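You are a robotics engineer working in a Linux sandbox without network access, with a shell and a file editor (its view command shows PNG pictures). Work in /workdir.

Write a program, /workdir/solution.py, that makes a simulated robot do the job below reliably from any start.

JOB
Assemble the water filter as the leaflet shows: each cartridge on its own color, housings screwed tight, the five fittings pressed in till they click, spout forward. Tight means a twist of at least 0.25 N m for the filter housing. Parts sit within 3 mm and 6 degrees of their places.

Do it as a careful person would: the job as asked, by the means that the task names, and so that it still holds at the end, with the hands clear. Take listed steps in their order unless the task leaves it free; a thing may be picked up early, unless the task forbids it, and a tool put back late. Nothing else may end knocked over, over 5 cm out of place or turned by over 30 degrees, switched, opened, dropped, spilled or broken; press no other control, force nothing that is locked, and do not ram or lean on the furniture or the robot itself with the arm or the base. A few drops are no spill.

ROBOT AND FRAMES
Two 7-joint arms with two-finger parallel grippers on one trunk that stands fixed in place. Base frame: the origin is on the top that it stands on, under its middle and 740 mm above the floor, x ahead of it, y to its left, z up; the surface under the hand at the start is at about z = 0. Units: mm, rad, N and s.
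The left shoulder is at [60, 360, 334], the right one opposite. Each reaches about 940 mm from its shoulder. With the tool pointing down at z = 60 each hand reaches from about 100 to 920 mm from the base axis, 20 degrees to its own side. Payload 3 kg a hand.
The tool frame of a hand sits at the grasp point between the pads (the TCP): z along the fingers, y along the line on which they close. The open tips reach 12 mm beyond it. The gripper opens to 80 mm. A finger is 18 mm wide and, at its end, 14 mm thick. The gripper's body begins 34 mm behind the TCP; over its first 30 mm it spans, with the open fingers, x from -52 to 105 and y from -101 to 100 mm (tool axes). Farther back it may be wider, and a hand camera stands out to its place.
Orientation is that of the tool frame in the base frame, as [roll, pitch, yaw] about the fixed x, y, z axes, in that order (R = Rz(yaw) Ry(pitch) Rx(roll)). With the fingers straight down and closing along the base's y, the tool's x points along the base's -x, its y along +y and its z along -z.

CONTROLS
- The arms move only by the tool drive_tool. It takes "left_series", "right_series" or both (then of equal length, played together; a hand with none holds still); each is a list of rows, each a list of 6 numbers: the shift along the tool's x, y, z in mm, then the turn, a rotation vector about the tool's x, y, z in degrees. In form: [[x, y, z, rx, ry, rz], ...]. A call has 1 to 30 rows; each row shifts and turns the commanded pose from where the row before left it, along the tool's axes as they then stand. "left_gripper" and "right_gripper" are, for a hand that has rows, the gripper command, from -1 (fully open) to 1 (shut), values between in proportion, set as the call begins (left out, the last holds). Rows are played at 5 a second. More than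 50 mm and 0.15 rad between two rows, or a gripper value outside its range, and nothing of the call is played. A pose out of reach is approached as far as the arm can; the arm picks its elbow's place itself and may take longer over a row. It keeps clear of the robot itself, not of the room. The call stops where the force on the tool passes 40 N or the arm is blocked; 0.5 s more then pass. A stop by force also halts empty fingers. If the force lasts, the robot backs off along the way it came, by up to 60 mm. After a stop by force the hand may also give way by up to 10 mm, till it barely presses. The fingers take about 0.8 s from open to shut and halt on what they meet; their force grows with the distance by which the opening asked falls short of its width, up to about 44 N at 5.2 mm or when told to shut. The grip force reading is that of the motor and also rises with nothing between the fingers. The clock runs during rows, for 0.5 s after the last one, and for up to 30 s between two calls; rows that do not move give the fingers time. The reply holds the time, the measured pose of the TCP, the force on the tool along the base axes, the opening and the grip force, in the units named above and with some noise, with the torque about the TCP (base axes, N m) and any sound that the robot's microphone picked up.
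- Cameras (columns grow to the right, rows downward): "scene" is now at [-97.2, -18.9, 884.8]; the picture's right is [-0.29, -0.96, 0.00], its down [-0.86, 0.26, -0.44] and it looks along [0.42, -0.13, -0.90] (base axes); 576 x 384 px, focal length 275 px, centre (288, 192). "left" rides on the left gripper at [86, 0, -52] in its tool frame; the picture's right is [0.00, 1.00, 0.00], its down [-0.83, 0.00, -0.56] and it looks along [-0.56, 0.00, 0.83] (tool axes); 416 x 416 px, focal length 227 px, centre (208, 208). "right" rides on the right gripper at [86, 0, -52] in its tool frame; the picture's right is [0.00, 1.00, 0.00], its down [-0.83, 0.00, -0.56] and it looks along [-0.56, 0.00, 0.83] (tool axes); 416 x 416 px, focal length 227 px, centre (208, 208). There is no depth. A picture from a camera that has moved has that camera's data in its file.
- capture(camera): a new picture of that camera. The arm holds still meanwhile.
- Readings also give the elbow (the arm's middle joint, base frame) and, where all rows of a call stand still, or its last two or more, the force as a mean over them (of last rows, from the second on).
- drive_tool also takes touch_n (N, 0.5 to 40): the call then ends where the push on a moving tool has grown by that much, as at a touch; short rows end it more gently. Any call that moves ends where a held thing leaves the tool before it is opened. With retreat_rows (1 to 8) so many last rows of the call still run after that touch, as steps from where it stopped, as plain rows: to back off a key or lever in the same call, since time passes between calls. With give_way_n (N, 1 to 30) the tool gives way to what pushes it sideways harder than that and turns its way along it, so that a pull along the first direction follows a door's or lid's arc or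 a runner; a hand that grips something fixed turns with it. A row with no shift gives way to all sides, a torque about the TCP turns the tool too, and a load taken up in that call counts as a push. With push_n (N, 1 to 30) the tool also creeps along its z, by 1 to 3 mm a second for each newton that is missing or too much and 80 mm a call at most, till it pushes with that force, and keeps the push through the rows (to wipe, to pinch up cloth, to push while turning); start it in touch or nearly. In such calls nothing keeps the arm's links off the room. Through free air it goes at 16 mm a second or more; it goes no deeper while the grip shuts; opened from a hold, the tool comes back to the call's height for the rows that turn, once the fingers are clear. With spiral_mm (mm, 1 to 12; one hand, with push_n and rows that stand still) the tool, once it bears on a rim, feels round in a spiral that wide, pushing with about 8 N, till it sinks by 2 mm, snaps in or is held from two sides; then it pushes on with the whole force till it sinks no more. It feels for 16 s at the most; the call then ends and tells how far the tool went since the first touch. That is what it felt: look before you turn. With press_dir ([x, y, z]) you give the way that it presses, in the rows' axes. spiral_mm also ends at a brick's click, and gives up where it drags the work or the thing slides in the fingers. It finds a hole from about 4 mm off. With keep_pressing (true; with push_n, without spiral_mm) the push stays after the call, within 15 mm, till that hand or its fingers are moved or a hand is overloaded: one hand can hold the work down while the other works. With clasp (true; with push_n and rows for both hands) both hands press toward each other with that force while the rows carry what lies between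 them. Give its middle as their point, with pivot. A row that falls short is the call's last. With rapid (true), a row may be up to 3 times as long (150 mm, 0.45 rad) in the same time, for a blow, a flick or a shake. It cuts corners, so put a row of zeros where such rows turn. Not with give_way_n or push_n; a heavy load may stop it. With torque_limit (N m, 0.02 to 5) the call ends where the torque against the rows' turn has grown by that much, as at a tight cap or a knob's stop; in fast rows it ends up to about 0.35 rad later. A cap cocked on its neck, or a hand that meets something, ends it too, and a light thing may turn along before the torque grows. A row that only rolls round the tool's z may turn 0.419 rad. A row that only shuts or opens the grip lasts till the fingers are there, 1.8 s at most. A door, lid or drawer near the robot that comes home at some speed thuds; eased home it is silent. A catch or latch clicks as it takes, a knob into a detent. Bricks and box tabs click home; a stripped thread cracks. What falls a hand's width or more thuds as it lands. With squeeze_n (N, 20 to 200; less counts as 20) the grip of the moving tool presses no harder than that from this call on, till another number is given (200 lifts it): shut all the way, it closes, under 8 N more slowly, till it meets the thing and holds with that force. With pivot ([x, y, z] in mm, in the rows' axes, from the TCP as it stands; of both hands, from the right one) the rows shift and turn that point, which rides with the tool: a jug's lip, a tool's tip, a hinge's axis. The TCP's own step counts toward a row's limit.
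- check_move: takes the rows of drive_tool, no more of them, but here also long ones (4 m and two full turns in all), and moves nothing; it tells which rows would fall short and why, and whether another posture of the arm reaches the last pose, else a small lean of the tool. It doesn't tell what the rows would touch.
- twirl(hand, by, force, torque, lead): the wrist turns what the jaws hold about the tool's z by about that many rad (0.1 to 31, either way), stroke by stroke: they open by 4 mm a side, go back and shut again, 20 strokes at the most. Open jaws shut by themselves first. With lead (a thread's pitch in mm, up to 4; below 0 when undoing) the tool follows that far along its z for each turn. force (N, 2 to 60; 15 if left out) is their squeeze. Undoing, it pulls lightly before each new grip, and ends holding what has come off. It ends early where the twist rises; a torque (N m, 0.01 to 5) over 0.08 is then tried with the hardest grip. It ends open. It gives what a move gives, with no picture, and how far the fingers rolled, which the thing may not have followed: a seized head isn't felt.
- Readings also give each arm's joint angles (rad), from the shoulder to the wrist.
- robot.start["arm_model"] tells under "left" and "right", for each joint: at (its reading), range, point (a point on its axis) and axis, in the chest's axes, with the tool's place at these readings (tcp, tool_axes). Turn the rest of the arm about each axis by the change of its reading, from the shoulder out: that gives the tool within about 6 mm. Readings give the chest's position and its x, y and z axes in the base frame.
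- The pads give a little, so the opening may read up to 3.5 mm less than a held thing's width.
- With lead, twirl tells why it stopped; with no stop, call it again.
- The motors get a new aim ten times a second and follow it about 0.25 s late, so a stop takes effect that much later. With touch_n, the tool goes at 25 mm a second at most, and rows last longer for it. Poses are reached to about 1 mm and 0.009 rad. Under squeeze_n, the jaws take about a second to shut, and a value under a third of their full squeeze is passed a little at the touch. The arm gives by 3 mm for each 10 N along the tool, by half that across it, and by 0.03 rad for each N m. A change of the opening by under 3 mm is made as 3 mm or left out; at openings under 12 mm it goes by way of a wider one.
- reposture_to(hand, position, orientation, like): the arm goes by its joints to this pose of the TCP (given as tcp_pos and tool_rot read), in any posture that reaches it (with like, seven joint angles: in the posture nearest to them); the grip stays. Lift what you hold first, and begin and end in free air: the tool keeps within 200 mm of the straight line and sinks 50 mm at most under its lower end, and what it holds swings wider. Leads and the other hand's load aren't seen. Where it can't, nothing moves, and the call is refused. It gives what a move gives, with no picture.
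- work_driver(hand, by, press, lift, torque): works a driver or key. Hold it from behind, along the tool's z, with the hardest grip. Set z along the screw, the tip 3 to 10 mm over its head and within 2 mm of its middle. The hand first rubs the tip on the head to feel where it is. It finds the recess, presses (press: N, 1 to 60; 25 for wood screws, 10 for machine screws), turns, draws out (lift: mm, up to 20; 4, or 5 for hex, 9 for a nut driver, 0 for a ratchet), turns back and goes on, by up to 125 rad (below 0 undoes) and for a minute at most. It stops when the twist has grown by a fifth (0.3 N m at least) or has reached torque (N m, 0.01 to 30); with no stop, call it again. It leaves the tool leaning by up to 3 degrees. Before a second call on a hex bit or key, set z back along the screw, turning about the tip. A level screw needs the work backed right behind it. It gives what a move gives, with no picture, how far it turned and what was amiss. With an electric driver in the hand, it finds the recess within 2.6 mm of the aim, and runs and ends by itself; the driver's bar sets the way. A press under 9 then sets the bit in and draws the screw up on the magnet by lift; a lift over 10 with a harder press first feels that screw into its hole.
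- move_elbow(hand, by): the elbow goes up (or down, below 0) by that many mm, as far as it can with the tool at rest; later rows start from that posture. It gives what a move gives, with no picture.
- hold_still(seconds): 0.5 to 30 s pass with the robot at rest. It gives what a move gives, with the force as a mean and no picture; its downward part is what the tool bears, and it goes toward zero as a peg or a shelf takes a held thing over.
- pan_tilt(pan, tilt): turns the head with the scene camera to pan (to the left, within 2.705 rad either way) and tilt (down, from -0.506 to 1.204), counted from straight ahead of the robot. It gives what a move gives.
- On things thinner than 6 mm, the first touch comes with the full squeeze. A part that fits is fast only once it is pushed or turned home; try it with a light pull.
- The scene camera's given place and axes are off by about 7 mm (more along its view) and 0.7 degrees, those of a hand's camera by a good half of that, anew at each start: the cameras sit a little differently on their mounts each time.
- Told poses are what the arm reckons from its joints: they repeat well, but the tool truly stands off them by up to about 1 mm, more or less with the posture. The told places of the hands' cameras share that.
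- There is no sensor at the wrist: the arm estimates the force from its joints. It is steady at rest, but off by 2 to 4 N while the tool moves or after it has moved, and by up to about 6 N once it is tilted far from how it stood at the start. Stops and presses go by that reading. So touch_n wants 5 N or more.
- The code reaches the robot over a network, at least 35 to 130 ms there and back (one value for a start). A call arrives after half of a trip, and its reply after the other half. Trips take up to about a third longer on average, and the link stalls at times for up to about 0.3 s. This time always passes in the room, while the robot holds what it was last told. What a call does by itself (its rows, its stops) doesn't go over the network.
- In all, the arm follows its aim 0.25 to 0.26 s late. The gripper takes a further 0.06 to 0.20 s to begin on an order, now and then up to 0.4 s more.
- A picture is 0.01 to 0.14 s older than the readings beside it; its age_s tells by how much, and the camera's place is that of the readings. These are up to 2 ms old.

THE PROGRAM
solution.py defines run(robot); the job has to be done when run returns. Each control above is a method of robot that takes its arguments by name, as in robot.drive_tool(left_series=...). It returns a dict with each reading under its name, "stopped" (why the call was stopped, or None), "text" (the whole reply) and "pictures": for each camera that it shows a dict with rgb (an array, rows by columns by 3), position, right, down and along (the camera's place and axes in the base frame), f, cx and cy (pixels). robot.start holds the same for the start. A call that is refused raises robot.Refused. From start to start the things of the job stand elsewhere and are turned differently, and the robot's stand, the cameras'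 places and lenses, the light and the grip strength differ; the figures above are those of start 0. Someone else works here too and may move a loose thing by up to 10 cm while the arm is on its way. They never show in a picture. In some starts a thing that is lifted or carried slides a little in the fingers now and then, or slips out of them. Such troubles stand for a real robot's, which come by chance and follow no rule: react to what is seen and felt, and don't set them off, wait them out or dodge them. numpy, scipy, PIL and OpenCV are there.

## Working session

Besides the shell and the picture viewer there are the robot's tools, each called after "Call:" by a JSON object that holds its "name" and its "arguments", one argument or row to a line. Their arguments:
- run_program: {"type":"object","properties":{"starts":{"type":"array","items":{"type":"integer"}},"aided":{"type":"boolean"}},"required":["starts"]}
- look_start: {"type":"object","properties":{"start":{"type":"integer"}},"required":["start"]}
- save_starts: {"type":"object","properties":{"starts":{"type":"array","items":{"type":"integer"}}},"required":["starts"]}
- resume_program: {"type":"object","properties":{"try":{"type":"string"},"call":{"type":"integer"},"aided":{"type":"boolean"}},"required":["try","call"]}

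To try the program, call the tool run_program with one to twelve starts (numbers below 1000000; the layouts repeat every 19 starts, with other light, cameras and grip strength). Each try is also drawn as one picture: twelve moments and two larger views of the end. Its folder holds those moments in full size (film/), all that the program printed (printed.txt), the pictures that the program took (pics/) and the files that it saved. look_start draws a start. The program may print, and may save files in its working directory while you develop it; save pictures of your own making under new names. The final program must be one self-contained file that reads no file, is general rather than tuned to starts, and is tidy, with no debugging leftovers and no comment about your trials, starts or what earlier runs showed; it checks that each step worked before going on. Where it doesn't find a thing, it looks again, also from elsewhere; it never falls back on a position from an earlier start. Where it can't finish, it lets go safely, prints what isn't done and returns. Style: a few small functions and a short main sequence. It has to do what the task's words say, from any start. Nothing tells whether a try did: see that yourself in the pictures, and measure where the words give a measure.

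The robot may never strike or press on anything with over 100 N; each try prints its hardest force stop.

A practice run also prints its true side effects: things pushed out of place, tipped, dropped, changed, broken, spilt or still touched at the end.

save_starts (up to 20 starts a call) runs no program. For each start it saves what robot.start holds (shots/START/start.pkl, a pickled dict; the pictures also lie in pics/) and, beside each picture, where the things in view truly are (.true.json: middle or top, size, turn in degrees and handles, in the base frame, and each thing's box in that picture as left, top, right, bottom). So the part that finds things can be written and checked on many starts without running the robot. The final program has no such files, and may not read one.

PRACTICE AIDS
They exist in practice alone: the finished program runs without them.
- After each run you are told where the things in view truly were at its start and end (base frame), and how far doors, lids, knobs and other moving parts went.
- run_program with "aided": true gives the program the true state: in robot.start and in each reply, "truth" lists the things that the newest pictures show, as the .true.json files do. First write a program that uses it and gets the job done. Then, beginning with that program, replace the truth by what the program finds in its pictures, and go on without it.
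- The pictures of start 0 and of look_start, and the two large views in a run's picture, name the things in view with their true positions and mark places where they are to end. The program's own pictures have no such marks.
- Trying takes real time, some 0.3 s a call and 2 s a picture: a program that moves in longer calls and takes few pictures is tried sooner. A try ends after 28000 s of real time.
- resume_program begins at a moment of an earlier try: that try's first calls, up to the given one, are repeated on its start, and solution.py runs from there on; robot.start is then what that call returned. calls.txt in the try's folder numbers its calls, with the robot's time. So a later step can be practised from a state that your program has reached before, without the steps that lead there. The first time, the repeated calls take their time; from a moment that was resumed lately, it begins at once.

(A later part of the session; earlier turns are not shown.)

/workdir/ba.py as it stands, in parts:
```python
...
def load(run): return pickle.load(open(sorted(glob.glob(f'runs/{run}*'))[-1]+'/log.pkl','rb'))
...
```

```bash
cd /workdir && ls runs/041_start206/pics | wc -l && ls runs/041_start206/pics | grep png | tail -220 | tr '\n' ' ' ; echo; awk '$2>1380 && $2<1800' runs/041_start206/calls.txt | cut -c1-80 | awk '{printf "%s | ", $0} END {print ""}' | head -c 9000
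```

```text
884
1604_right.png 1606_right.png 1608_right.png 1614_left.png 1616_left.png 1618_left.png 1622_left.png 1626_left.png 1629_left.png 162_left.png 1637_right.png 1639_right.png 1643_right.png 1645_right.png 1648_right.png 1651_right.png 1653_right.png 1655_right.png 1660_left.png 1662_left.png 1664_left.png 1669_left.png 1673_left.png 1676_left.png 1681_left.png 1683_left.png 1685_left.png 1690_right.png 1692_right.png 1694_right.png 1697_right.png 1702_right.png 1705_right.png 1707_right.png 1710_right.png 1713_right.png 1715_right.png 1717_right.png 1722_left.png 1724_left.png 1726_left.png 1732_left.png 1736_left.png 1740_left.png 1747_right.png 1749_right.png 1753_right.png 1755_right.png 1758_right.png 1761_right.png 1763_right.png 1765_right.png 176_left.png 1770_left.png 1772_left.png 1774_left.png 1779_left.png 1783_left.png 1785_left.png 1791_left.png 1793_left.png 1795_left.png 1800_right.png 1802_right.png 1804_right.png 1808_right.png 1812_right.png 1815_right.png 1817_right.png 1820_right.png 1823_right.png 1825_right.png 1827_right.png 1832_left.png 1834_left.png 1836_left.png 1840_left.png 1845_left.png 1848_left.png 184_left.png 187_left.png 195_right.png 198_right.png 209_left.png 226_left.png 237_left.png 239_left.png 243_left.png 251_left.png 260_left.png 263_left.png 265_left.png 267_left.png 272_left.png 280_left.png 289_left.png 292_left.png 295_left.png 297_left.png 303_left.png 314_left.png 324_left.png 327_left.png 335_right.png 337_right.png 341_right.png 358_right.png 367_right.png 371_right.png 375_right.png 386_right.png 398_right.png 400_right.png 403_right.png 406_right.png 414_left.png 426_left.png 434_left.png 436_left.png 445_right.png 456_right.png 463_right.png 466_right.png 475_left.png 485_left.png 496_left.png 499_left.png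 502_left.png 509_right.png 513_right.png 527_right.png 534_right.png 537_right.png 545_left.png 558_left.png 568_left.png 571_left.png 575_left.png 584_right.png 588_right.png 597_right.png 612_right.png 614_right.png 616_right.png 621_left.png 623_left.png 625_left.png 632_right.png 634_right.png 638_right.png 640_right.png 643_right.png 646_right.png 648_right.png 650_right.png 655_left.png 657_left.png 659_left.png 664_left.png 670_left.png 673_left.png 683_right.png 696_right.png 709_right.png 719_left.png 722_left.png 730_right.png 734_right.png 739_right.png 748_right.png 764_right.png 771_right.png 774_right.png 778_right.png 782_right.png 801_right.png 818_left.png 821_left.png 824_left.png 830_left.png 837_right.png 842_right.png 848_right.png 868_right.png 885_left.png 890_left.png 894_left.png 902_right.png 905_right.png 909_right.png 911_right.png 914_right.png 917_right.png 919_right.png 921_right.png 926_left.png 929_left.png 931_left.png 934_left.png 937_left.png 939_left.png 943_left.png 945_left.png 947_left.png 952_right.png 954_right.png 956_right.png 959_right.png 963_right.png 966_right.png 968_right.png 971_right.png 974_right.png 976_right.png 978_right.png 983_left.png 985_left.png 988_left.png 994_right.png 997_right.png 
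692 1380.2 s drive_tool | 693 1381.6 s drive_tool | 694 1383.1 s drive_tool | 695 1387.2 s reposture_to | 696 1388.5 s reposture_to | 697 1390.0 s reposture_to | 698 1391.4 s reposture_to | 699 1392.9 s reposture_to | 700 1394.1 s reposture_to | 701 1395.3 s reposture_to | 702 1397.5 s reposture_to | 703 1399.5 s reposture_to | 704 1400.7 s reposture_to | 705 1400.8 s capture | 706 1401.7 s drive_tool | 707 1403.7 s drive_tool | 708 1406.0 s drive_tool | 709 1407.2 s drive_tool | 710 1408.5 s drive_tool | 711 1409.9 s reposture_to | 712 1410.1 s capture | 713 1412.5 s reposture_to | 714 1414.6 s reposture_to | 715 1414.7 s capture | 716 1417.4 s reposture_to | 717 1419.9 s reposture_to | 718 1422.3 s reposture_to | 719 1422.5 s capture | 720 1426.7 s drive_tool | 721 1428.6 s reposture_to | 722 1430.5 s reposture_to | 723 1430.6 s capture | 724 1431.5 s drive_tool | 725 1433.4 s drive_tool | 726 1435.2 s drive_tool | 727 1436.5 s drive_tool | 728 1437.7 s drive_tool | 729 1441.0 s reposture_to | 730 1442.2 s reposture_to | 731 1443.4 s reposture_to | 732 1444.7 s reposture_to | 733 1446.0 s reposture_to | 734 1447.2 s reposture_to | 735 1448.4 s reposture_to | 736 1449.6 s reposture_to | 737 1450.8 s reposture_to | 738 1452.1 s reposture_to | 739 1453.6 s reposture_to | 740 1455.0 s reposture_to | 741 1455.2 s capture | 742 1456.2 s drive_tool | 743 1457.6 s drive_tool | 744 1459.2 s drive_tool | 745 1469.8 s drive_tool | 746 1471.5 s drive_tool | 747 1472.8 s drive_tool | 748 1475.5 s reposture_to | 749 1477.2 s reposture_to | 750 1478.9 s reposture_to | 751 1480.6 s reposture_to | 752 1482.3 s reposture_to | 753 1484.0 s reposture_to | 754 1486.4 s reposture_to | 755 1489.0 s reposture_to | 756 1490.7 s reposture_to | 757 1492.5 s reposture_to | 758 1492.7 s capture |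 759 1495.6 s reposture_to | 760 1498.0 s reposture_to | 761 1498.2 s capture | 762 1500.4 s reposture_to | 763 1502.2 s reposture_to | 764 1502.4 s capture | 765 1505.7 s reposture_to | 766 1507.4 s reposture_to | 767 1509.2 s reposture_to | 768 1510.9 s reposture_to | 769 1511.1 s capture | 770 1513.2 s reposture_to | 771 1514.8 s reposture_to | 772 1516.6 s reposture_to | 773 1518.8 s reposture_to | 774 1520.9 s reposture_to | 775 1523.0 s reposture_to | 776 1523.2 s capture | 777 1526.0 s reposture_to | 778 1527.8 s reposture_to | 779 1529.6 s reposture_to | 780 1531.3 s reposture_to | 781 1531.5 s capture | 782 1536.3 s drive_tool | 783 1538.7 s reposture_to | 784 1540.5 s reposture_to | 785 1542.4 s reposture_to | 786 1544.2 s reposture_to | 787 1544.4 s capture | 788 1545.3 s drive_tool | 789 1547.2 s drive_tool | 790 1549.0 s drive_tool | 791 1550.3 s drive_tool | 792 1552.9 s drive_tool | 793 1554.0 s drive_tool | 794 1558.4 s reposture_to | 795 1559.9 s reposture_to | 796 1561.4 s reposture_to | 797 1562.9 s reposture_to | 798 1564.4 s reposture_to | 799 1566.1 s reposture_to | 800 1567.5 s reposture_to | 801 1569.0 s reposture_to | 802 1570.7 s reposture_to | 803 1572.2 s reposture_to | 804 1573.5 s reposture_to | 805 1574.7 s reposture_to | 806 1575.8 s reposture_to | 807 1576.0 s capture | 808 1577.0 s drive_tool | 809 1578.5 s drive_tool | 810 1581.5 s drive_tool | 811 1583.8 s drive_tool | 812 1585.6 s drive_tool | 813 1586.9 s drive_tool | 814 1589.7 s reposture_to | 815 1591.2 s reposture_to | 816 1593.6 s reposture_to | 817 1595.1 s reposture_to | 818 1596.7 s reposture_to | 819 1599.6 s reposture_to | 820 1601.2 s reposture_to | 821 1602.7 s reposture_to | 822 1604.4 s reposture_to | 823 1604.5 s capture | 824 1609.0 s reposture_to | 825 1611.9 s reposture_to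 | 826 1614.6 s reposture_to | 827 1615.9 s reposture_to | 828 1616.0 s capture | 829 1618.8 s reposture_to | 830 1620.6 s reposture_to | 831 1622.4 s reposture_to | 832 1622.5 s capture | 833 1625.0 s reposture_to | 834 1626.8 s reposture_to | 835 1628.4 s reposture_to | 836 1630.2 s reposture_to | 837 1632.1 s reposture_to | 838 1634.5 s reposture_to | 839 1636.4 s reposture_to | 840 1636.5 s capture | 841 1638.6 s reposture_to | 842 1640.4 s reposture_to | 843 1640.5 s capture | 844 1643.9 s reposture_to | 845 1646.4 s reposture_to | 846 1647.3 s reposture_to | 847 1647.4 s capture | 848 1650.8 s reposture_to | 849 1650.9 s capture | 850 1654.0 s reposture_to | 851 1656.7 s reposture_to | 852 1656.9 s capture | 853 1659.3 s reposture_to | 854 1661.5 s reposture_to | 855 1661.7 s capture | 856 1663.2 s reposture_to | 857 1663.4 s capture | 858 1665.8 s reposture_to | 859 1665.9 s capture | 860 1667.7 s reposture_to | 861 1669.4 s reposture_to | 862 1671.4 s reposture_to | 863 1673.9 s reposture_to | 864 1674.0 s capture | 865 1676.2 s reposture_to | 866 1676.4 s capture | 867 1678.1 s reposture_to | 868 1678.3 s capture | 869 1681.1 s reposture_to | 870 1682.7 s reposture_to | 871 1682.8 s capture | 872 1685.8 s reposture_to | 873 1688.7 s reposture_to | 874 1688.8 s capture | 875 1691.2 s reposture_to | 876 1691.5 s capture | 877 1696.1 s reposture_to | 878 1698.6 s reposture_to | 879 1701.1 s reposture_to | 880 1701.3 s capture | 881 1702.9 s reposture_to | 882 1703.1 s capture | 883 1704.7 s reposture_to | 884 1704.8 s capture | 885 1706.5 s reposture_to | 886 1708.2 s reposture_to | 887 1710.7 s reposture_to | 888 1712.3 s reposture_to | 889 1712.5 s capture | 890 1715.0 s reposture_to | 891 1715.1 s capture | 892 1716.7 s reposture_to | 893 1716.9 s capture | 894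 1721.8 s reposture_to | 895 1723.9 s reposture_to | 896 1724.3 s capture | 897 1726.8 s reposture_to | 898 1729.0 s reposture_to | 899 1731.2 s reposture_to | 900 1731.4 s capture | 901 1733.3 s reposture_to | 902 1734.9 s reposture_to | 903 1735.0 s capture | 904 1738.9 s reposture_to | 905 1739.1 s capture | 906 1742.2 s reposture_to | 907 1745.0 s reposture_to | 908 1745.1 s capture | 909 1747.7 s reposture_to | 910 1749.2 s reposture_to | 911 1749.3 s capture | 912 1751.5 s reposture_to | 913 1751.6 s capture | 914 1753.3 s reposture_to | 915 1753.4 s capture | 916 1755.2 s reposture_to | 917 1756.9 s reposture_to | 918 1759.3 s reposture_to | 919 1761.7 s reposture_to | 920 1761.9 s capture | 921 1764.2 s reposture_to | 922 1764.3 s capture | 923 1766.1 s reposture_to | 924 1766.2 s capture | 925 1769.9 s reposture_to | 926 1771.4 s reposture_to | 927 1773.1 s reposture_to | 928 1774.8 s reposture_to | 929 1776.5 s reposture_to | 930 1776.7 s capture | 931 1778.7 s reposture_to | 932 1780.5 s reposture_to | 933 1780.6 s capture | 934 1784.0 s reposture_to | 935 1786.5 s reposture_to | 936 1786.6 s capture | 937 1789.8 s reposture_to | 938 1789.9 s capture | 939 1792.9 s reposture_to | 940 1795.7 s reposture_to | 941 1795.8 s capture | 942 1798.3 s reposture_to | 
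```

```bash
cd /workdir && P=runs/041_start206/pics; ls $P | grep png | sort -n | awk -F_ '$1>800 && $1<930' | tr '\n' ' '; echo; python3 - <<'E'
import json,glob,os
for f in sorted(glob.glob('runs/041_start206/pics/*.json'), key=lambda f:int(os.path.basename(f).split('_')[0])):
    n=int(os.path.basename(f).split('_')[0])
    if 815<n<930:
        d=json.load(open(f)); print(os.path.basename(f), {k:d[k] for k in d if k in('position','along')})
E
cat mont.py
```

```text
801_right.png 818_left.png 821_left.png 824_left.png 830_left.png 837_right.png 842_right.png 848_right.png 868_right.png 885_left.png 890_left.png 894_left.png 902_right.png 905_right.png 909_right.png 911_right.png 914_right.png 917_right.png 919_right.png 921_right.png 926_left.png 929_left.png 
818_left.json {'position': [144.4, -153.3, 153.9], 'along': [0.7647, -0.0021, -0.6444]}
821_left.json {'position': [258.8, 6.1, 191.9], 'along': [-0.0003, -0.7667, -0.6419]}
824_left.json {'position': [335.2, -197.6, 247.3], 'along': [-0.365, 0.2136, -0.9062]}
830_left.json {'position': [303.2, -345.7, 124.3], 'along': [0.3812, -0.6646, -0.6427]}
837_right.json {'position': [473.7, -447.2, 121.1], 'along': [-0.7673, 0.0001, -0.6413]}
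842_right.json {'position': [325.6, -501.8, 161.4], 'along': [0.2094, 0.365, -0.9072]}
848_right.json {'position': [269.3, -479.3, 115.3], 'along': [0.6585, 0.2304, -0.7165]}
868_right.json {'position': [165.5, -231.3, 146.0], 'along': [0.6731, 0.1836, -0.7164]}
885_left.json {'position': [158.8, -147.7, 154.4], 'along': [0.6631, -0.3832, -0.643]}
890_left.json {'position': [259.2, -367.2, 193.4], 'along': [0.0042, 0.7651, -0.6438]}
894_left.json {'position': [313.9, -172.8, 194.8], 'along': [-0.3633, -0.2129, -0.907]}
902_right.json {'position': [370.2, -753.6, 118.3], 'along': [0.3861, 0.6643, -0.64]}
905_right.json {'position': [327.2, -591.9, 119.0], 'along': [0.6665, -0.3824, -0.64]}
909_right.json {'position': [486.9, -617.8, 159.5], 'along': [-0.3635, -0.2125, -0.907]}
911_right.json {'position': [491.8, -545.9, 352.7], 'along': [-0.1741, -0.2956, -0.9393]}
914_right.json {'position': [369.4, -756.3, 352.8], 'along': [0.1707, 0.2947, -0.9403]}
917_right.json {'position': [330.5, -82.6, 467.9], 'along': [0.2243, -0.0004, -0.9745]}
919_right.json {'position': [277.2, -264.5, 467.9], 'along': [0.2267, 0.0014, -0.974]}
921_right.json {'position': [296.1, -558.7, 467.4], 'along': [0.2302, -0.0018, -0.9731]}
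926_left.json {'position': [283.6, 71.4, 469.0], 'along': [0.2268, -0.0031, -0.9739]}
929_left.json {'position': [274.9, 283.7, 468.7], 'along': [0.2291, 0.0006, -0.9734]}
import sys,cv2,numpy as np
def mont(files,out,cols=3,scale=1.0,rot=False):
    ims=[]
    for f in files:
        im=cv2.imread(f) if isinstance(f,str) else f
        if rot: im=np.ascontiguousarray(im[::-1,::-1])
        im=cv2.resize(im,None,fx=scale,fy=scale,interpolation=cv2.INTER_CUBIC)
        if isinstance(f,str): cv2.putText(im,f.split('/')[-1],(4,14),0,.5,(0,255,255),1)
        ims.append(im)
    h=max(i.shape[0] for i in ims); w=max(i.shape[1] for i in ims)
    rows=(len(ims)+cols-1)//cols
    M=np.zeros((rows*h,cols*w,3),np.uint8)
    for k,i in enumerate(ims): M[k//cols*h:k//cols*h+i.shape[0],k%cols*w:k%cols*w+i.shape[1]]=i
    cv2.imwrite(out,M)
if __name__=='__main__':
    mont(sys.argv[5:],sys.argv[1],int(sys.argv[2]),float(sys.argv[3]),sys.argv[4]=='1')
```

```bash
cd /workdir && wc -l src/[a-i]_*.py && grep -n "^def \|^class \|    def " solution.py | head -220
```

```text
  226 src/a_geom.py
   67 src/b_models.py
  130 src/c_kin.py
  364 src/d_vision.py
  242 src/e_robot.py
  283 src/f_plan.py
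  194 src/g_look.py
  241 src/h_handle.py
  102 src/i_main.py
 1849 total
19:class Setback(Exception):
23:class Refusal(Setback):
29:def turn(axis, angle):
39:def shift(x=0.0, y=0.0, z=0.0):
47:def small_motion(step):
54:def difference(a, b):
60:def apply(T, points):
64:def lean(T):
69:def heading(T):
73:def norm(v):
77:def circle(n):
81:def ramp(value, zero, one):
89:def box(x, y, z, paint=None, frame=np.eye(4)):
95:def rod(diameter, z, paint=None, frame=np.eye(4), bore=0):
101:def corners(piece):
108:def depth_outside(piece, points):
118:def ray_hit(piece, origins, rays):
135:def edges(piece, spacing):
151:def spread(count):
157:class Model:
164:    def __init__(self, pieces, hull=None, key=None, leans=(0,), headings=(0,), askew=()):
178:    def set_down(self, turns, spots):
183:    def distance(self, pose, balls, limit=40.0):
194:def move_balls(T, balls):
199:def ball_grid(xs, ys, zs, radius):
203:def cheapest_path(cost, true_cost, patience):
237:def base_model():
248:def spout_model():
256:def cartridge_model(paint):
321:def finger_pieces(opening):
328:def hand_balls(opening):
336:def body_balls(model):
346:class Kinematics:
349:    def __init__(self, side):
353:    def links(self, q):
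362:    def tool(self, q):
365:    def balls(self, q, hand):
371:    def postures(self, pose, spare=0.14):
394:    def follow(self, q, poses):
411:def joint_room(q):
415:def effort(a, b):
419:def strain(q):
431:def balanced(rgb, casts):
447:def paint_maps(level):
464:class View:
467:    def __init__(self, picture, arm):
477:    def camera(self):
480:    def project(self, points):
484:    def cover(self, pieces, pose, margin, hollow=()):
496:    def mask_hand(self):
500:    def index(self, pixels):
506:def paints_hit(pieces, eyes, rays):
513:def outline(model, poses, view, others=()):
550:def evidence(view, line, inner, outer):
559:def match(model, poses, views, offsets=np.zeros((1, 3)), margin=0.0, others=(), partly=False):
581:def trace(model, pose, view, reach, others):
607:def fit(model, pose, views, reaches, play=FREE, pivot=None, others=(), arms=()):
618:    def take(x):
623:    def misses(x):
638:def showing(views, point):
644:def floor_under(spots, things):
654:def neighbours(model, pose, things, within=60):
659:def overlap(model, pose, things):
665:def colour_votes(model, points, views, things):
680:def settle(model, pose, things):
687:def at_rest(model, pose, things):
698:def polish(model, pose, views, things, reach):
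716:    def rated(pose, doubt):
723:def higher(*results):
727:def spots_round(model, centre, extent):
732:def search_near(model, views, things, centre, best=(0, None)):
753:def search_at(model, views, things, places):
763:def search(model, views, things, centre, extent, best=(0, None), mirages=()):
793:class Thing:
794:    def __init__(self, name, model, pose=None):
798:    def middle(self):
802:class Cell:
805:    def __init__(self, robot):
814:    def things(self):
819:    def supposing(self, poses):
830:    def seat(self, part):
833:    def at_seat(self, thing):
836:    def place(self, thing, pose):
842:    def peg_holes(self):
845:    def off_centre(self, points):
849:    def call(self, control, **arguments):
862:    def distance(self, balls, skip=()):
869:def ball_gap(a, b):
873:def alike(a, b):
878:def straight(a, b, step=20.0, angle=0.1):
885:class Arm:
886:    def __init__(self, cell, side):
892:    def read(self, name):
896:    def q(self):
900:    def pose(self):
906:    def other(self):
909:    def outline(self):
913:    def room(self, q, hand, other_q=PARKED, skip=()):
921:    def way_is_free(self, a, b, hand, fence):
931:    def way_out(self, q, hand):
940:    def route(self, goal):
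962:    def reposture(self, q):
971:    def swing(self, goal):
986:    def travel(self, goal):
997:    def rows(self, rows, opening=None, **options):
1002:    def slide(self, goal, step=25.0, **options):
1009:    def grip(self, opening, **options):
1013:    def carry(self, part, in_hand):
1016:    def drop(self):
1022:    def let_go(self, opening):
1026:    def capture(self):
1041:def tip_reach(tilt):
1046:def side_grips(width, height, tilts, cost=0.0, upright=True, lying=np.inf, top=np.inf, frame=np.eye(4), play=10):
1061:def end_grips(model, lying):
1068:def pinches(part):
1087:def fitting_grips(model, lying, head, neck):
1093:def ring_grips():
1100:def with_narrow(grips):
1105:class Kind:
1113:    def __init__(self, model, grips, stops, above=0.0, rim=STEM, reversible=False, round_grips=()):
1148:class Part(Thing):
1149:    def __init__(self, name, kind, place):
1157:    def grips(self, sides=2):
1163:    def tries(self, tool):
1167:def way_down(arm, part, grip, pose, tool, q):
1182:def find_hold(arm, part, grip, pose, any_side=True):
1211:def has_holds(cell, part, count):
1217:def free_spots(cell, part, count=14):
1238:def stopovers(cell, part, turns):
1249:def first_move(cell, part, stops, grips, exits=None):
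1260:    def true_cost(a, b):
1286:def plan(cell, part):
1292:def plan_aside(cell, part, space):
1302:def plan_out(cell, part):
1307:def space_of(hold):
1319:def camera_pose(point, yaw, slant, distance, roll=0.0):
1325:def free_postures(choices):
1339:def take_picture(choices):
1347:def look(cell, thing, distance, slants, arms=None):
1364:def survey(cell, scatter=40):
1376:def best_place(cell, thing, views, extent=None):
1394:def refit(cell, thing, views, play, reaches):
1401:def follow_base(cell, views):
1408:def locate(cell, part):
1434:def levelled(model, pose, things):
1441:def squared(model, pose):
1446:def heading_error(cell, part):
1450:def in_seat(cell, part):
1460:def big_first(parts):
1464:def look_over(cell):
1478:def find_furniture(cell, thing, views):
1489:def take_stock(cell, parts):
1514:def raised(pose, height):
1518:def sighted(cell, thing, view, tool):
1532:def check_in_hand(arm, view):
1545:def hover(hold):
1551:def lower(arm, goal, gentle=8.0):
1560:def lift(arm):
1566:def pull_out(arm):
1579:def push(arm, force, **options):
1584:def holding(cell, part, hold):
1612:def guide_in(arm, part, tool, force):
1621:def screw_tight(cell, arm):
1630:def fasten(cell, arm, part, clicks):
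1644:def insert(cell, arm, part, tool):
1657:def put(cell, part, hold, stop):
1678:def move(cell, part, start, end, stop):
1695:def best_hold(cell, part, grips, pose, any_side=True):
1702:def refasten(cell, part):
1714:def press_home(cell, part):
1728:def settle_ring(cell, part):
1750:def leaflet_steps():
1752:    def fitting(name, kind, port, turned=0):
1764:def next_move(cell, part):
1784:def fit_part(cell, part):
1807:def free_hemmed_in(cell, earlier, step):
1820:def do_step(cell, step):
1834:def run(robot):
```

```bash
cd /workdir && P=runs/041_start206/pics; python3 mont.py v/s206.png 4 0.9 1 $P/830_left.png $P/837_right.png $P/842_right.png $P/848_right.png $P/868_right.png $P/885_left.png $P/890_left.png $P/894_left.png $P/902_right.png $P/905_right.png $P/909_right.png $P/911_right.png $P/914_right.png $P/917_right.png $P/919_right.png $P/921_right.png
```

```text
(no output)
```

View /workdir/v/s206.png

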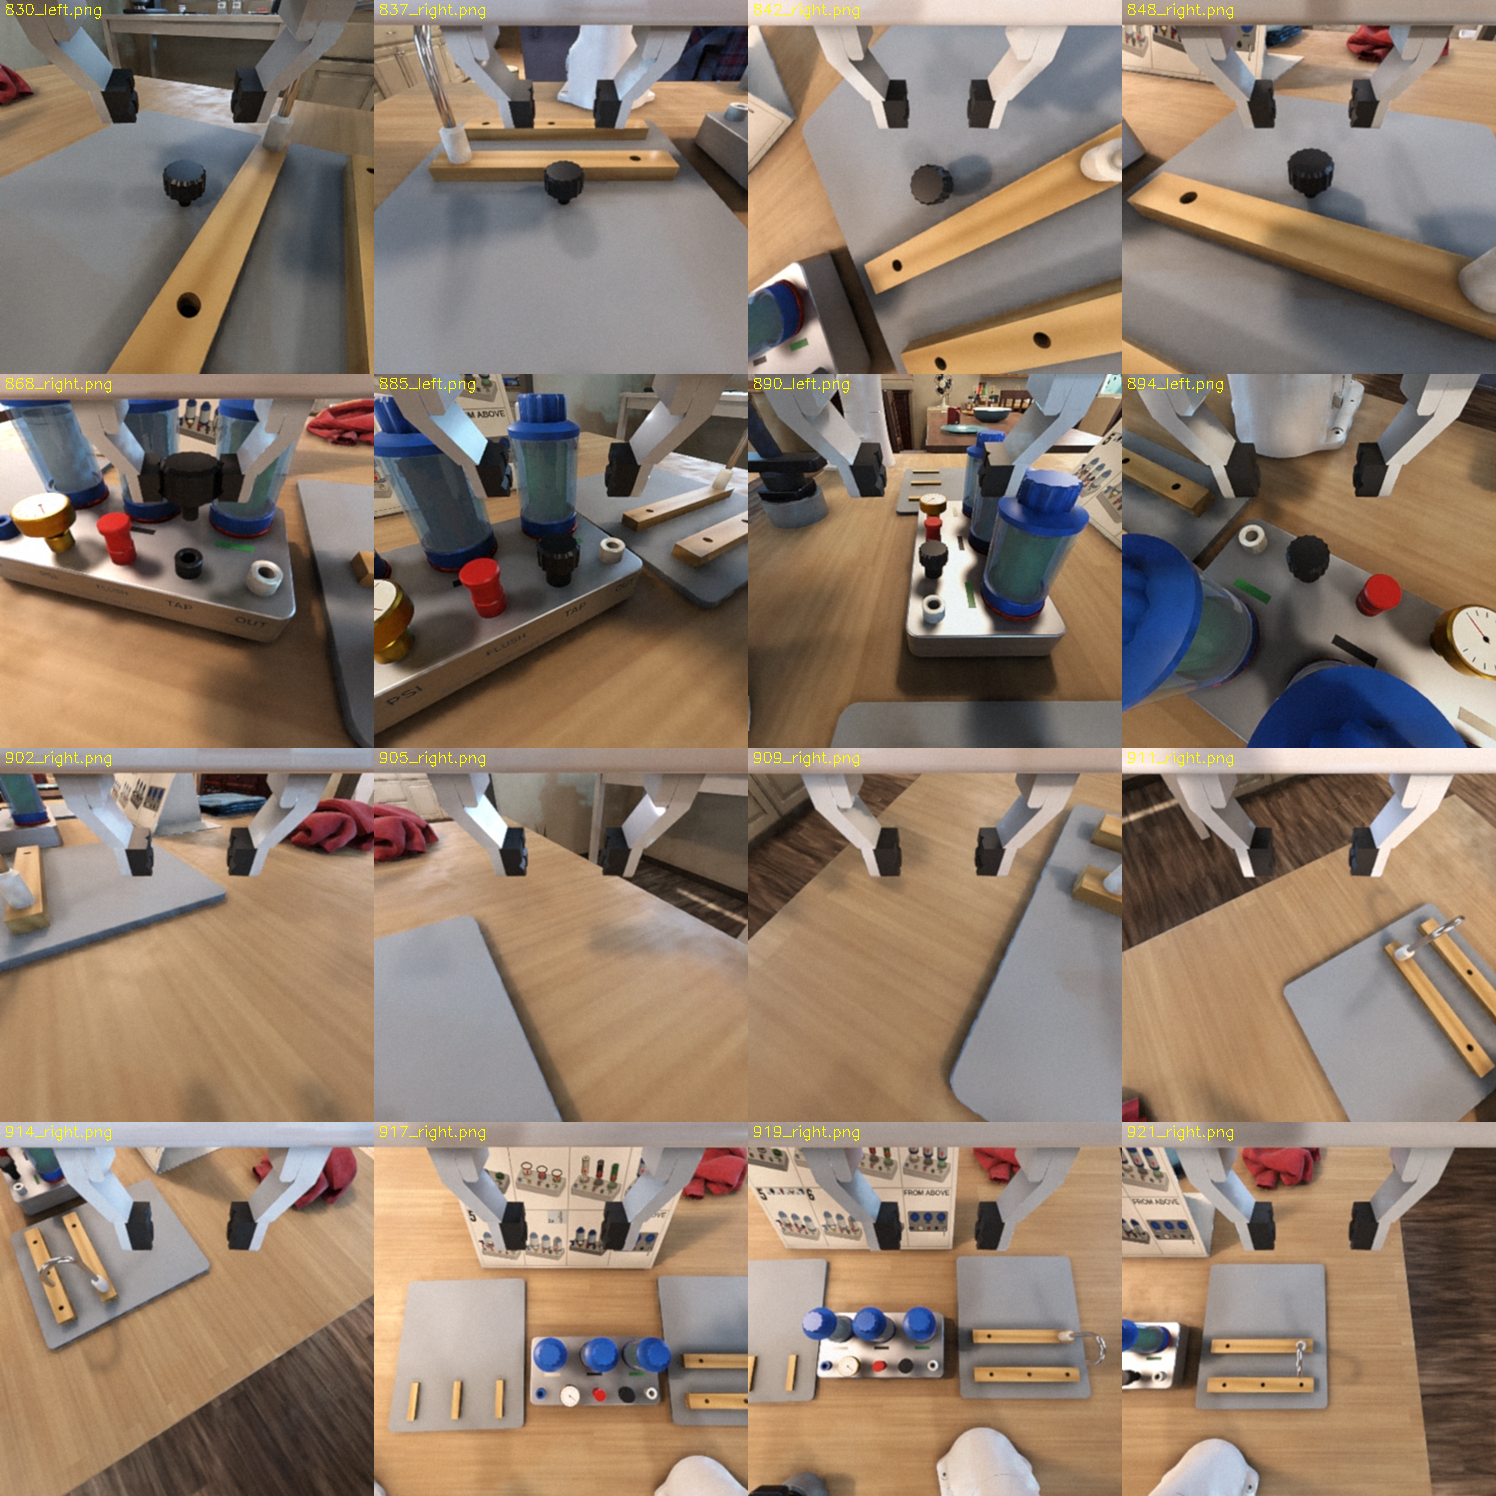

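```bash
cd /workdir && P=runs/041_start206/pics; python3 mont.py v/s206b.png 4 0.9 1 $P/568_left.png $P/575_left.png $P/584_right.png $P/588_right.png $P/597_right.png $P/612_right.png $P/614_right.png $P/616_right.png $P/621_left.png $P/632_right.png $P/634_right.png $P/638_right.png; python3 - <<'E'
import json,glob,os
for f in sorted(glob.glob('runs/041_start206/pics/*.json'), key=lambda f:int(os.path.basename(f).split('_')[0])):
    n=int(os.path.basename(f).split('_')[0])
    if 560<n<640:
        d=json.load(open(f)); print(os.path.basename(f), {k:d[k] for k in d if k in('position','along')})
E
sed -n 545,600p runs/041_start206/calls.txt | awk '{printf "%s | ", $0} END {print ""}'; sed -n 885,1035p solution.py
```

```text
568_left.json {'position': [410.8, -105.9, 224.5], 'along': [-0.3877, -0.6618, -0.6416]}
571_left.json {'position': [204.7, -160.7, 224.1], 'along': [0.6636, -0.3836, -0.6422]}
575_left.json {'position': [319.1, -348.1, 208.7], 'along': [-0.3858, -0.6645, -0.6399]}
584_right.json {'position': [100.8, -603.2, 117.5], 'along': [0.669, 0.3795, -0.6392]}
588_right.json {'position': [261.0, -576.9, 158.3], 'along': [-0.3662, 0.2109, -0.9063]}
597_right.json {'position': [108.9, -538.7, 144.5], 'along': [0.5623, -0.0427, -0.8258]}
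612_right.json {'position': [273.4, -71.1, 467.4], 'along': [0.2277, -0.001, -0.9737]}
614_right.json {'position': [309.4, -274.0, 467.4], 'along': [0.2277, -0.0014, -0.9737]}
616_right.json {'position': [283.2, -544.4, 467.2], 'along': [0.2252, -0.0037, -0.9743]}
621_left.json {'position': [331.7, 73.9, 468.5], 'along': [0.2235, -0.0037, -0.9747]}
623_left.json {'position': [285.7, 302.3, 468.5], 'along': [0.227, -0.0035, -0.9739]}
625_left.json {'position': [325.6, 501.4, 468.8], 'along': [0.2278, 0.0005, -0.9737]}
632_right.json {'position': [370.8, -753.8, 117.4], 'along': [0.385, 0.6646, -0.6404]}
634_right.json {'position': [327.4, -591.4, 118.9], 'along': [0.6626, -0.3826, -0.6439]}
638_right.json {'position': [486.7, -617.7, 159.5], 'along': [-0.3629, -0.212, -0.9074]}
545 1112.6 s drive_tool | 546 1114.5 s drive_tool | 547 1116.3 s drive_tool | 548 1125.7 s reposture_to | 549 1126.9 s reposture_to | 550 1128.4 s reposture_to | 551 1130.4 s reposture_to | 552 1131.8 s drive_tool | 553 1133.7 s reposture_to | 554 1135.5 s reposture_to | 555 1137.3 s reposture_to | 556 1139.2 s reposture_to | 557 1139.3 s capture | 558 1141.0 s reposture_to | 559 1141.1 s capture | 560 1143.5 s reposture_to | 561 1143.6 s capture | 562 1145.6 s reposture_to | 563 1148.1 s reposture_to | 564 1150.0 s reposture_to | 565 1151.9 s reposture_to | 566 1152.0 s capture | 567 1154.4 s reposture_to | 568 1154.6 s capture | 569 1156.3 s reposture_to | 570 1156.4 s capture | 571 1160.9 s reposture_to | 572 1163.3 s reposture_to | 573 1165.0 s reposture_to | 574 1166.7 s reposture_to | 575 1168.5 s reposture_to | 576 1168.6 s capture | 577 1171.5 s reposture_to | 578 1171.7 s capture | 579 1175.0 s reposture_to | 580 1177.5 s reposture_to | 581 1178.4 s reposture_to | 582 1178.6 s capture | 583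 1181.7 s reposture_to | 584 1181.8 s capture | 585 1184.9 s reposture_to | 586 1187.6 s reposture_to | 587 1187.7 s capture | 588 1190.3 s reposture_to | 589 1192.7 s reposture_to | 590 1192.9 s capture | 591 1194.5 s reposture_to | 592 1194.6 s capture | 593 1196.3 s reposture_to | 594 1196.5 s capture | 595 1198.3 s reposture_to | 596 1200.1 s reposture_to | 597 1202.7 s reposture_to | 598 1204.5 s reposture_to | 599 1204.6 s capture | 600 1206.8 s reposture_to | 
class Arm:
    def __init__(self, cell, side):
        self.cell, self.side, self.kin = cell, side, Kinematics(side)
        self.camera_error, self.casts = np.zeros(6), []
        self.held, self.in_hand = None, None    # the part in the hand, and its pose in the tool's frame
        self.ceiling = 0.0                      # the height from which the hand last came down

    def read(self, name):
        return np.array(self.cell.reply[f"{self.side}_{name}"], float)

    @property
    def q(self):
        return self.read("joint angles")

    @property
    def pose(self):
        T = shift(*self.read("tcp_pos"))
        T[:3, :3] = Rotation.from_euler("xyz", self.read("tool_rot")).as_matrix()
        return T

    @property
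    def other(self):
        return next(arm for arm in self.cell.arms if arm is not self)

    def outline(self):
        hand = hand_balls(self.read("opening"))
        return np.vstack([hand, move_balls(self.in_hand, self.held.kind.balls)]) if self.held else hand

    def room(self, q, hand, other_q=PARKED, skip=()):
        """The free room round the links and round the hand, for each posture."""
        links, hand = self.kin.balls(q, hand)
        fixed = np.vstack(self.other.kin.balls(other_q, PALM_BALLS[::4]))
        ends = np.concatenate([links[..., 14:, :], hand[..., ::3, :]], -2)
        robot = np.minimum(np.minimum(ball_gap(links, fixed), ball_gap(ends, fixed) - 20), ball_gap(ends, links[..., :7, :]) - 15)
        return np.minimum(self.cell.distance(links[..., 3:, :], skip).min(-1), robot), self.cell.distance(hand, skip).min(-1)

    def way_is_free(self, a, b, hand, fence):
        """Whether the joints can go straight from a to b. The room asked for grows away from the two ends."""
        way = np.linspace(a, b, int(effort(a, b) / 0.04) + 3)
        tcp = self.kin.tool(way)[:, :3, 3]
        if (self.cell.off_centre(tcp) > fence).any():
            return False
        room = np.minimum(*self.room(way, hand, self.other.q))
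        needed = np.minimum(*(room[end] + np.maximum(norm(tcp - tcp[end]) - 30, 0) / 12 for end in (0, -1)))
        return (room > np.minimum(needed, 26) - 4).all()

    def way_out(self, q, hand):
        """Postures that lead from q up into the open, in growing steps."""
        way = [q]
        for step in (0.02, 0.03, 0.05, 0.07, 0.1, 0.15, 0.2):
            near = np.clip(way[-1] + RNG.normal(0, step, (80, 7)), JOINT_LOW + 0.11, JOINT_HIGH - 0.11)
            room = np.minimum(*self.room(near, hand, self.other.q))
            way.append(near[(room + self.kin.tool(near)[:, 2, 3] / 10 - 3 * strain(near)).argmax()])
        return way[1:]

    def route(self, goal):
        """Postures to pass through on a free way to the goal.

        If possible, the way is short and low, and takes a held part no nearer to the table's edges than it has to.
        """
        hand, needed = self.outline(), self.cell.off_centre(self.kin.tool(np.array([self.q, goal]))[:, :3, 3]).max(0)
        fences = [np.maximum(needed, INNER) + 15] * 2 * bool(self.held) + [np.inf] * 4
        for fence, scatter in zip(fences, (0.2, 0.3, 0.3, 0.6, 0.3, 0.6)):
            if self.way_is_free(self.q, goal, hand, fence):
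                return [goal]
            ends = np.array([self.q, goal, PARKED] + self.way_out(self.q, hand) + self.way_out(goal, hand))
            blends = ends[RNG.integers(len(ends), size=(400, 2))].mean(1) + RNG.normal(0, scatter, (400, 7))
            blends = blends[(self.cell.off_centre(self.kin.tool(blends)[:, :3, 3]) < fence).all(1)]
            blends = blends[(np.minimum(*self.room(blends, hand, self.other.q)) > 28) & (joint_room(blends) > 0.15)]
            nodes = np.vstack([ends, blends[np.argsort(self.kin.tool(blends)[:, 2, 3] + RNG.uniform(0, 600, len(blends)))[:50]]])
            toll = 0.3 + 2 * ramp(self.kin.tool(nodes)[:, 2, 3], 300, 900)
            cost = effort(nodes[:, None], nodes) + toll[:, None] + toll
            path = cheapest_path(cost, lambda a, b: cost[a, b] * self.way_is_free(nodes[a], nodes[b], hand, fence), 400)
            if path:
                return nodes[path[1:]]
        raise Setback("there is no free way for the arm")

    def reposture(self, q):
        """Take a posture close by, by the joints or else by the tool's rows. Returns False if the arm was stopped."""
        poses = self.kin.tool(np.linspace(self.q, q, 4))
        try:
            return not self.cell.call("reposture_to", hand=self.side, position=poses[-1, :3, 3].tolist(), like=q.tolist(),
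                                      orientation=Rotation.from_matrix(poses[-1, :3, :3]).as_euler("xyz").tolist())["stopped"]
        except Refusal:
            return all(self.slide(pose, touch_n=15) for pose in poses[1:])

    def swing(self, goal):
        """Move the joints straight to a posture, in short legs: on a long one the robot may choose a way of its own.

        Returns False if the arm has strayed from that line.
        """
        way = np.linspace(self.q, goal, int(effort(self.q, goal) / (0.45 if self.held else 0.9)) + 2)
        for before, q in zip(way, way[1:]):
            if not self.reposture(q):
                self.reposture(before)
                raise Setback("the arm was stopped on its way")
            links = self.kin.balls(np.array([self.q, q]), PALM_BALLS)[0]
            if norm(links[0] - links[1])[2:].max() > 90:
                return False
        return True

    def travel(self, goal):
        """Go to a posture through free air, with the other arm parked. If need be, another posture at its tool pose will do."""
        self.ceiling = 0.0
        if goal is not PARKED and effort(self.other.q, PARKED) > 0.4:
            self.other.travel(PARKED)
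        for _ in range(3):
            if all(self.swing(q) for q in self.route(goal)):
                return
        if not alike(self.pose, self.kin.tool(goal)) or self.room(self.q, self.outline())[0] < 15:
            raise Setback("the arm does not take the planned posture")

    def rows(self, rows, opening=None, **options):
        if opening is not None:
            options[f"{self.side}_gripper"] = float(1 - opening / 40)
        return self.cell.call("drive_tool", **{f"{self.side}_series": np.asarray(rows, float).tolist()}, **options)

    def slide(self, goal, step=25.0, **options):
        """Move the tool along a straight line. Returns False if it was stopped on the way or fell short."""
        poses = [self.pose] + straight(self.pose, goal, step)
        rows = [difference(a, b) / (1, 1, 1, DEG, DEG, DEG) for a, b in zip(poses, poses[1:])]
        stopped = any(self.rows(rows[i:i + 30], **options)["stopped"] for i in range(0, len(rows), 30))
        return not stopped and norm(self.pose[:3, 3] - goal[:3, 3]) < 18

    def grip(self, opening, **options):
        self.rows(np.zeros((2, 6)), opening, **options)
        return self.read("opening")

    def carry(self, part, in_hand):
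        self.held, self.in_hand, part.pose = part, in_hand, self.pose @ in_hand

    def drop(self):
        """Take the held part to lie under where it was last."""
        part, self.held = self.held, None
        spot = part.middle()[:2]
        part.pose = part.model.set_down(np.eye(4), np.r_[spot, floor_under(spot[None], self.cell.things)])

    def let_go(self, opening):
        self.held = None
        self.grip(opening)

    def capture(self):
        return View(self.cell.robot.capture(camera=self.side)["pictures"][self.side], self)


# ---------------------------------------------------------------- planning how a part gets to its seat

# upright: fit for putting the part onto a peg or into a hole; doubt: by how much the opening may differ from the width;
# back: how far the open hand has to draw back before it can go up past the part (such a grip leaves the heading in doubt)
Grip = namedtuple("Grip", "frame width play cost upright doubt back", defaults=[5, 0])
Hold = namedtuple("Hold", "cost arm grip tool rise q")       # q: the posture at rise mm above the tool's pose
```

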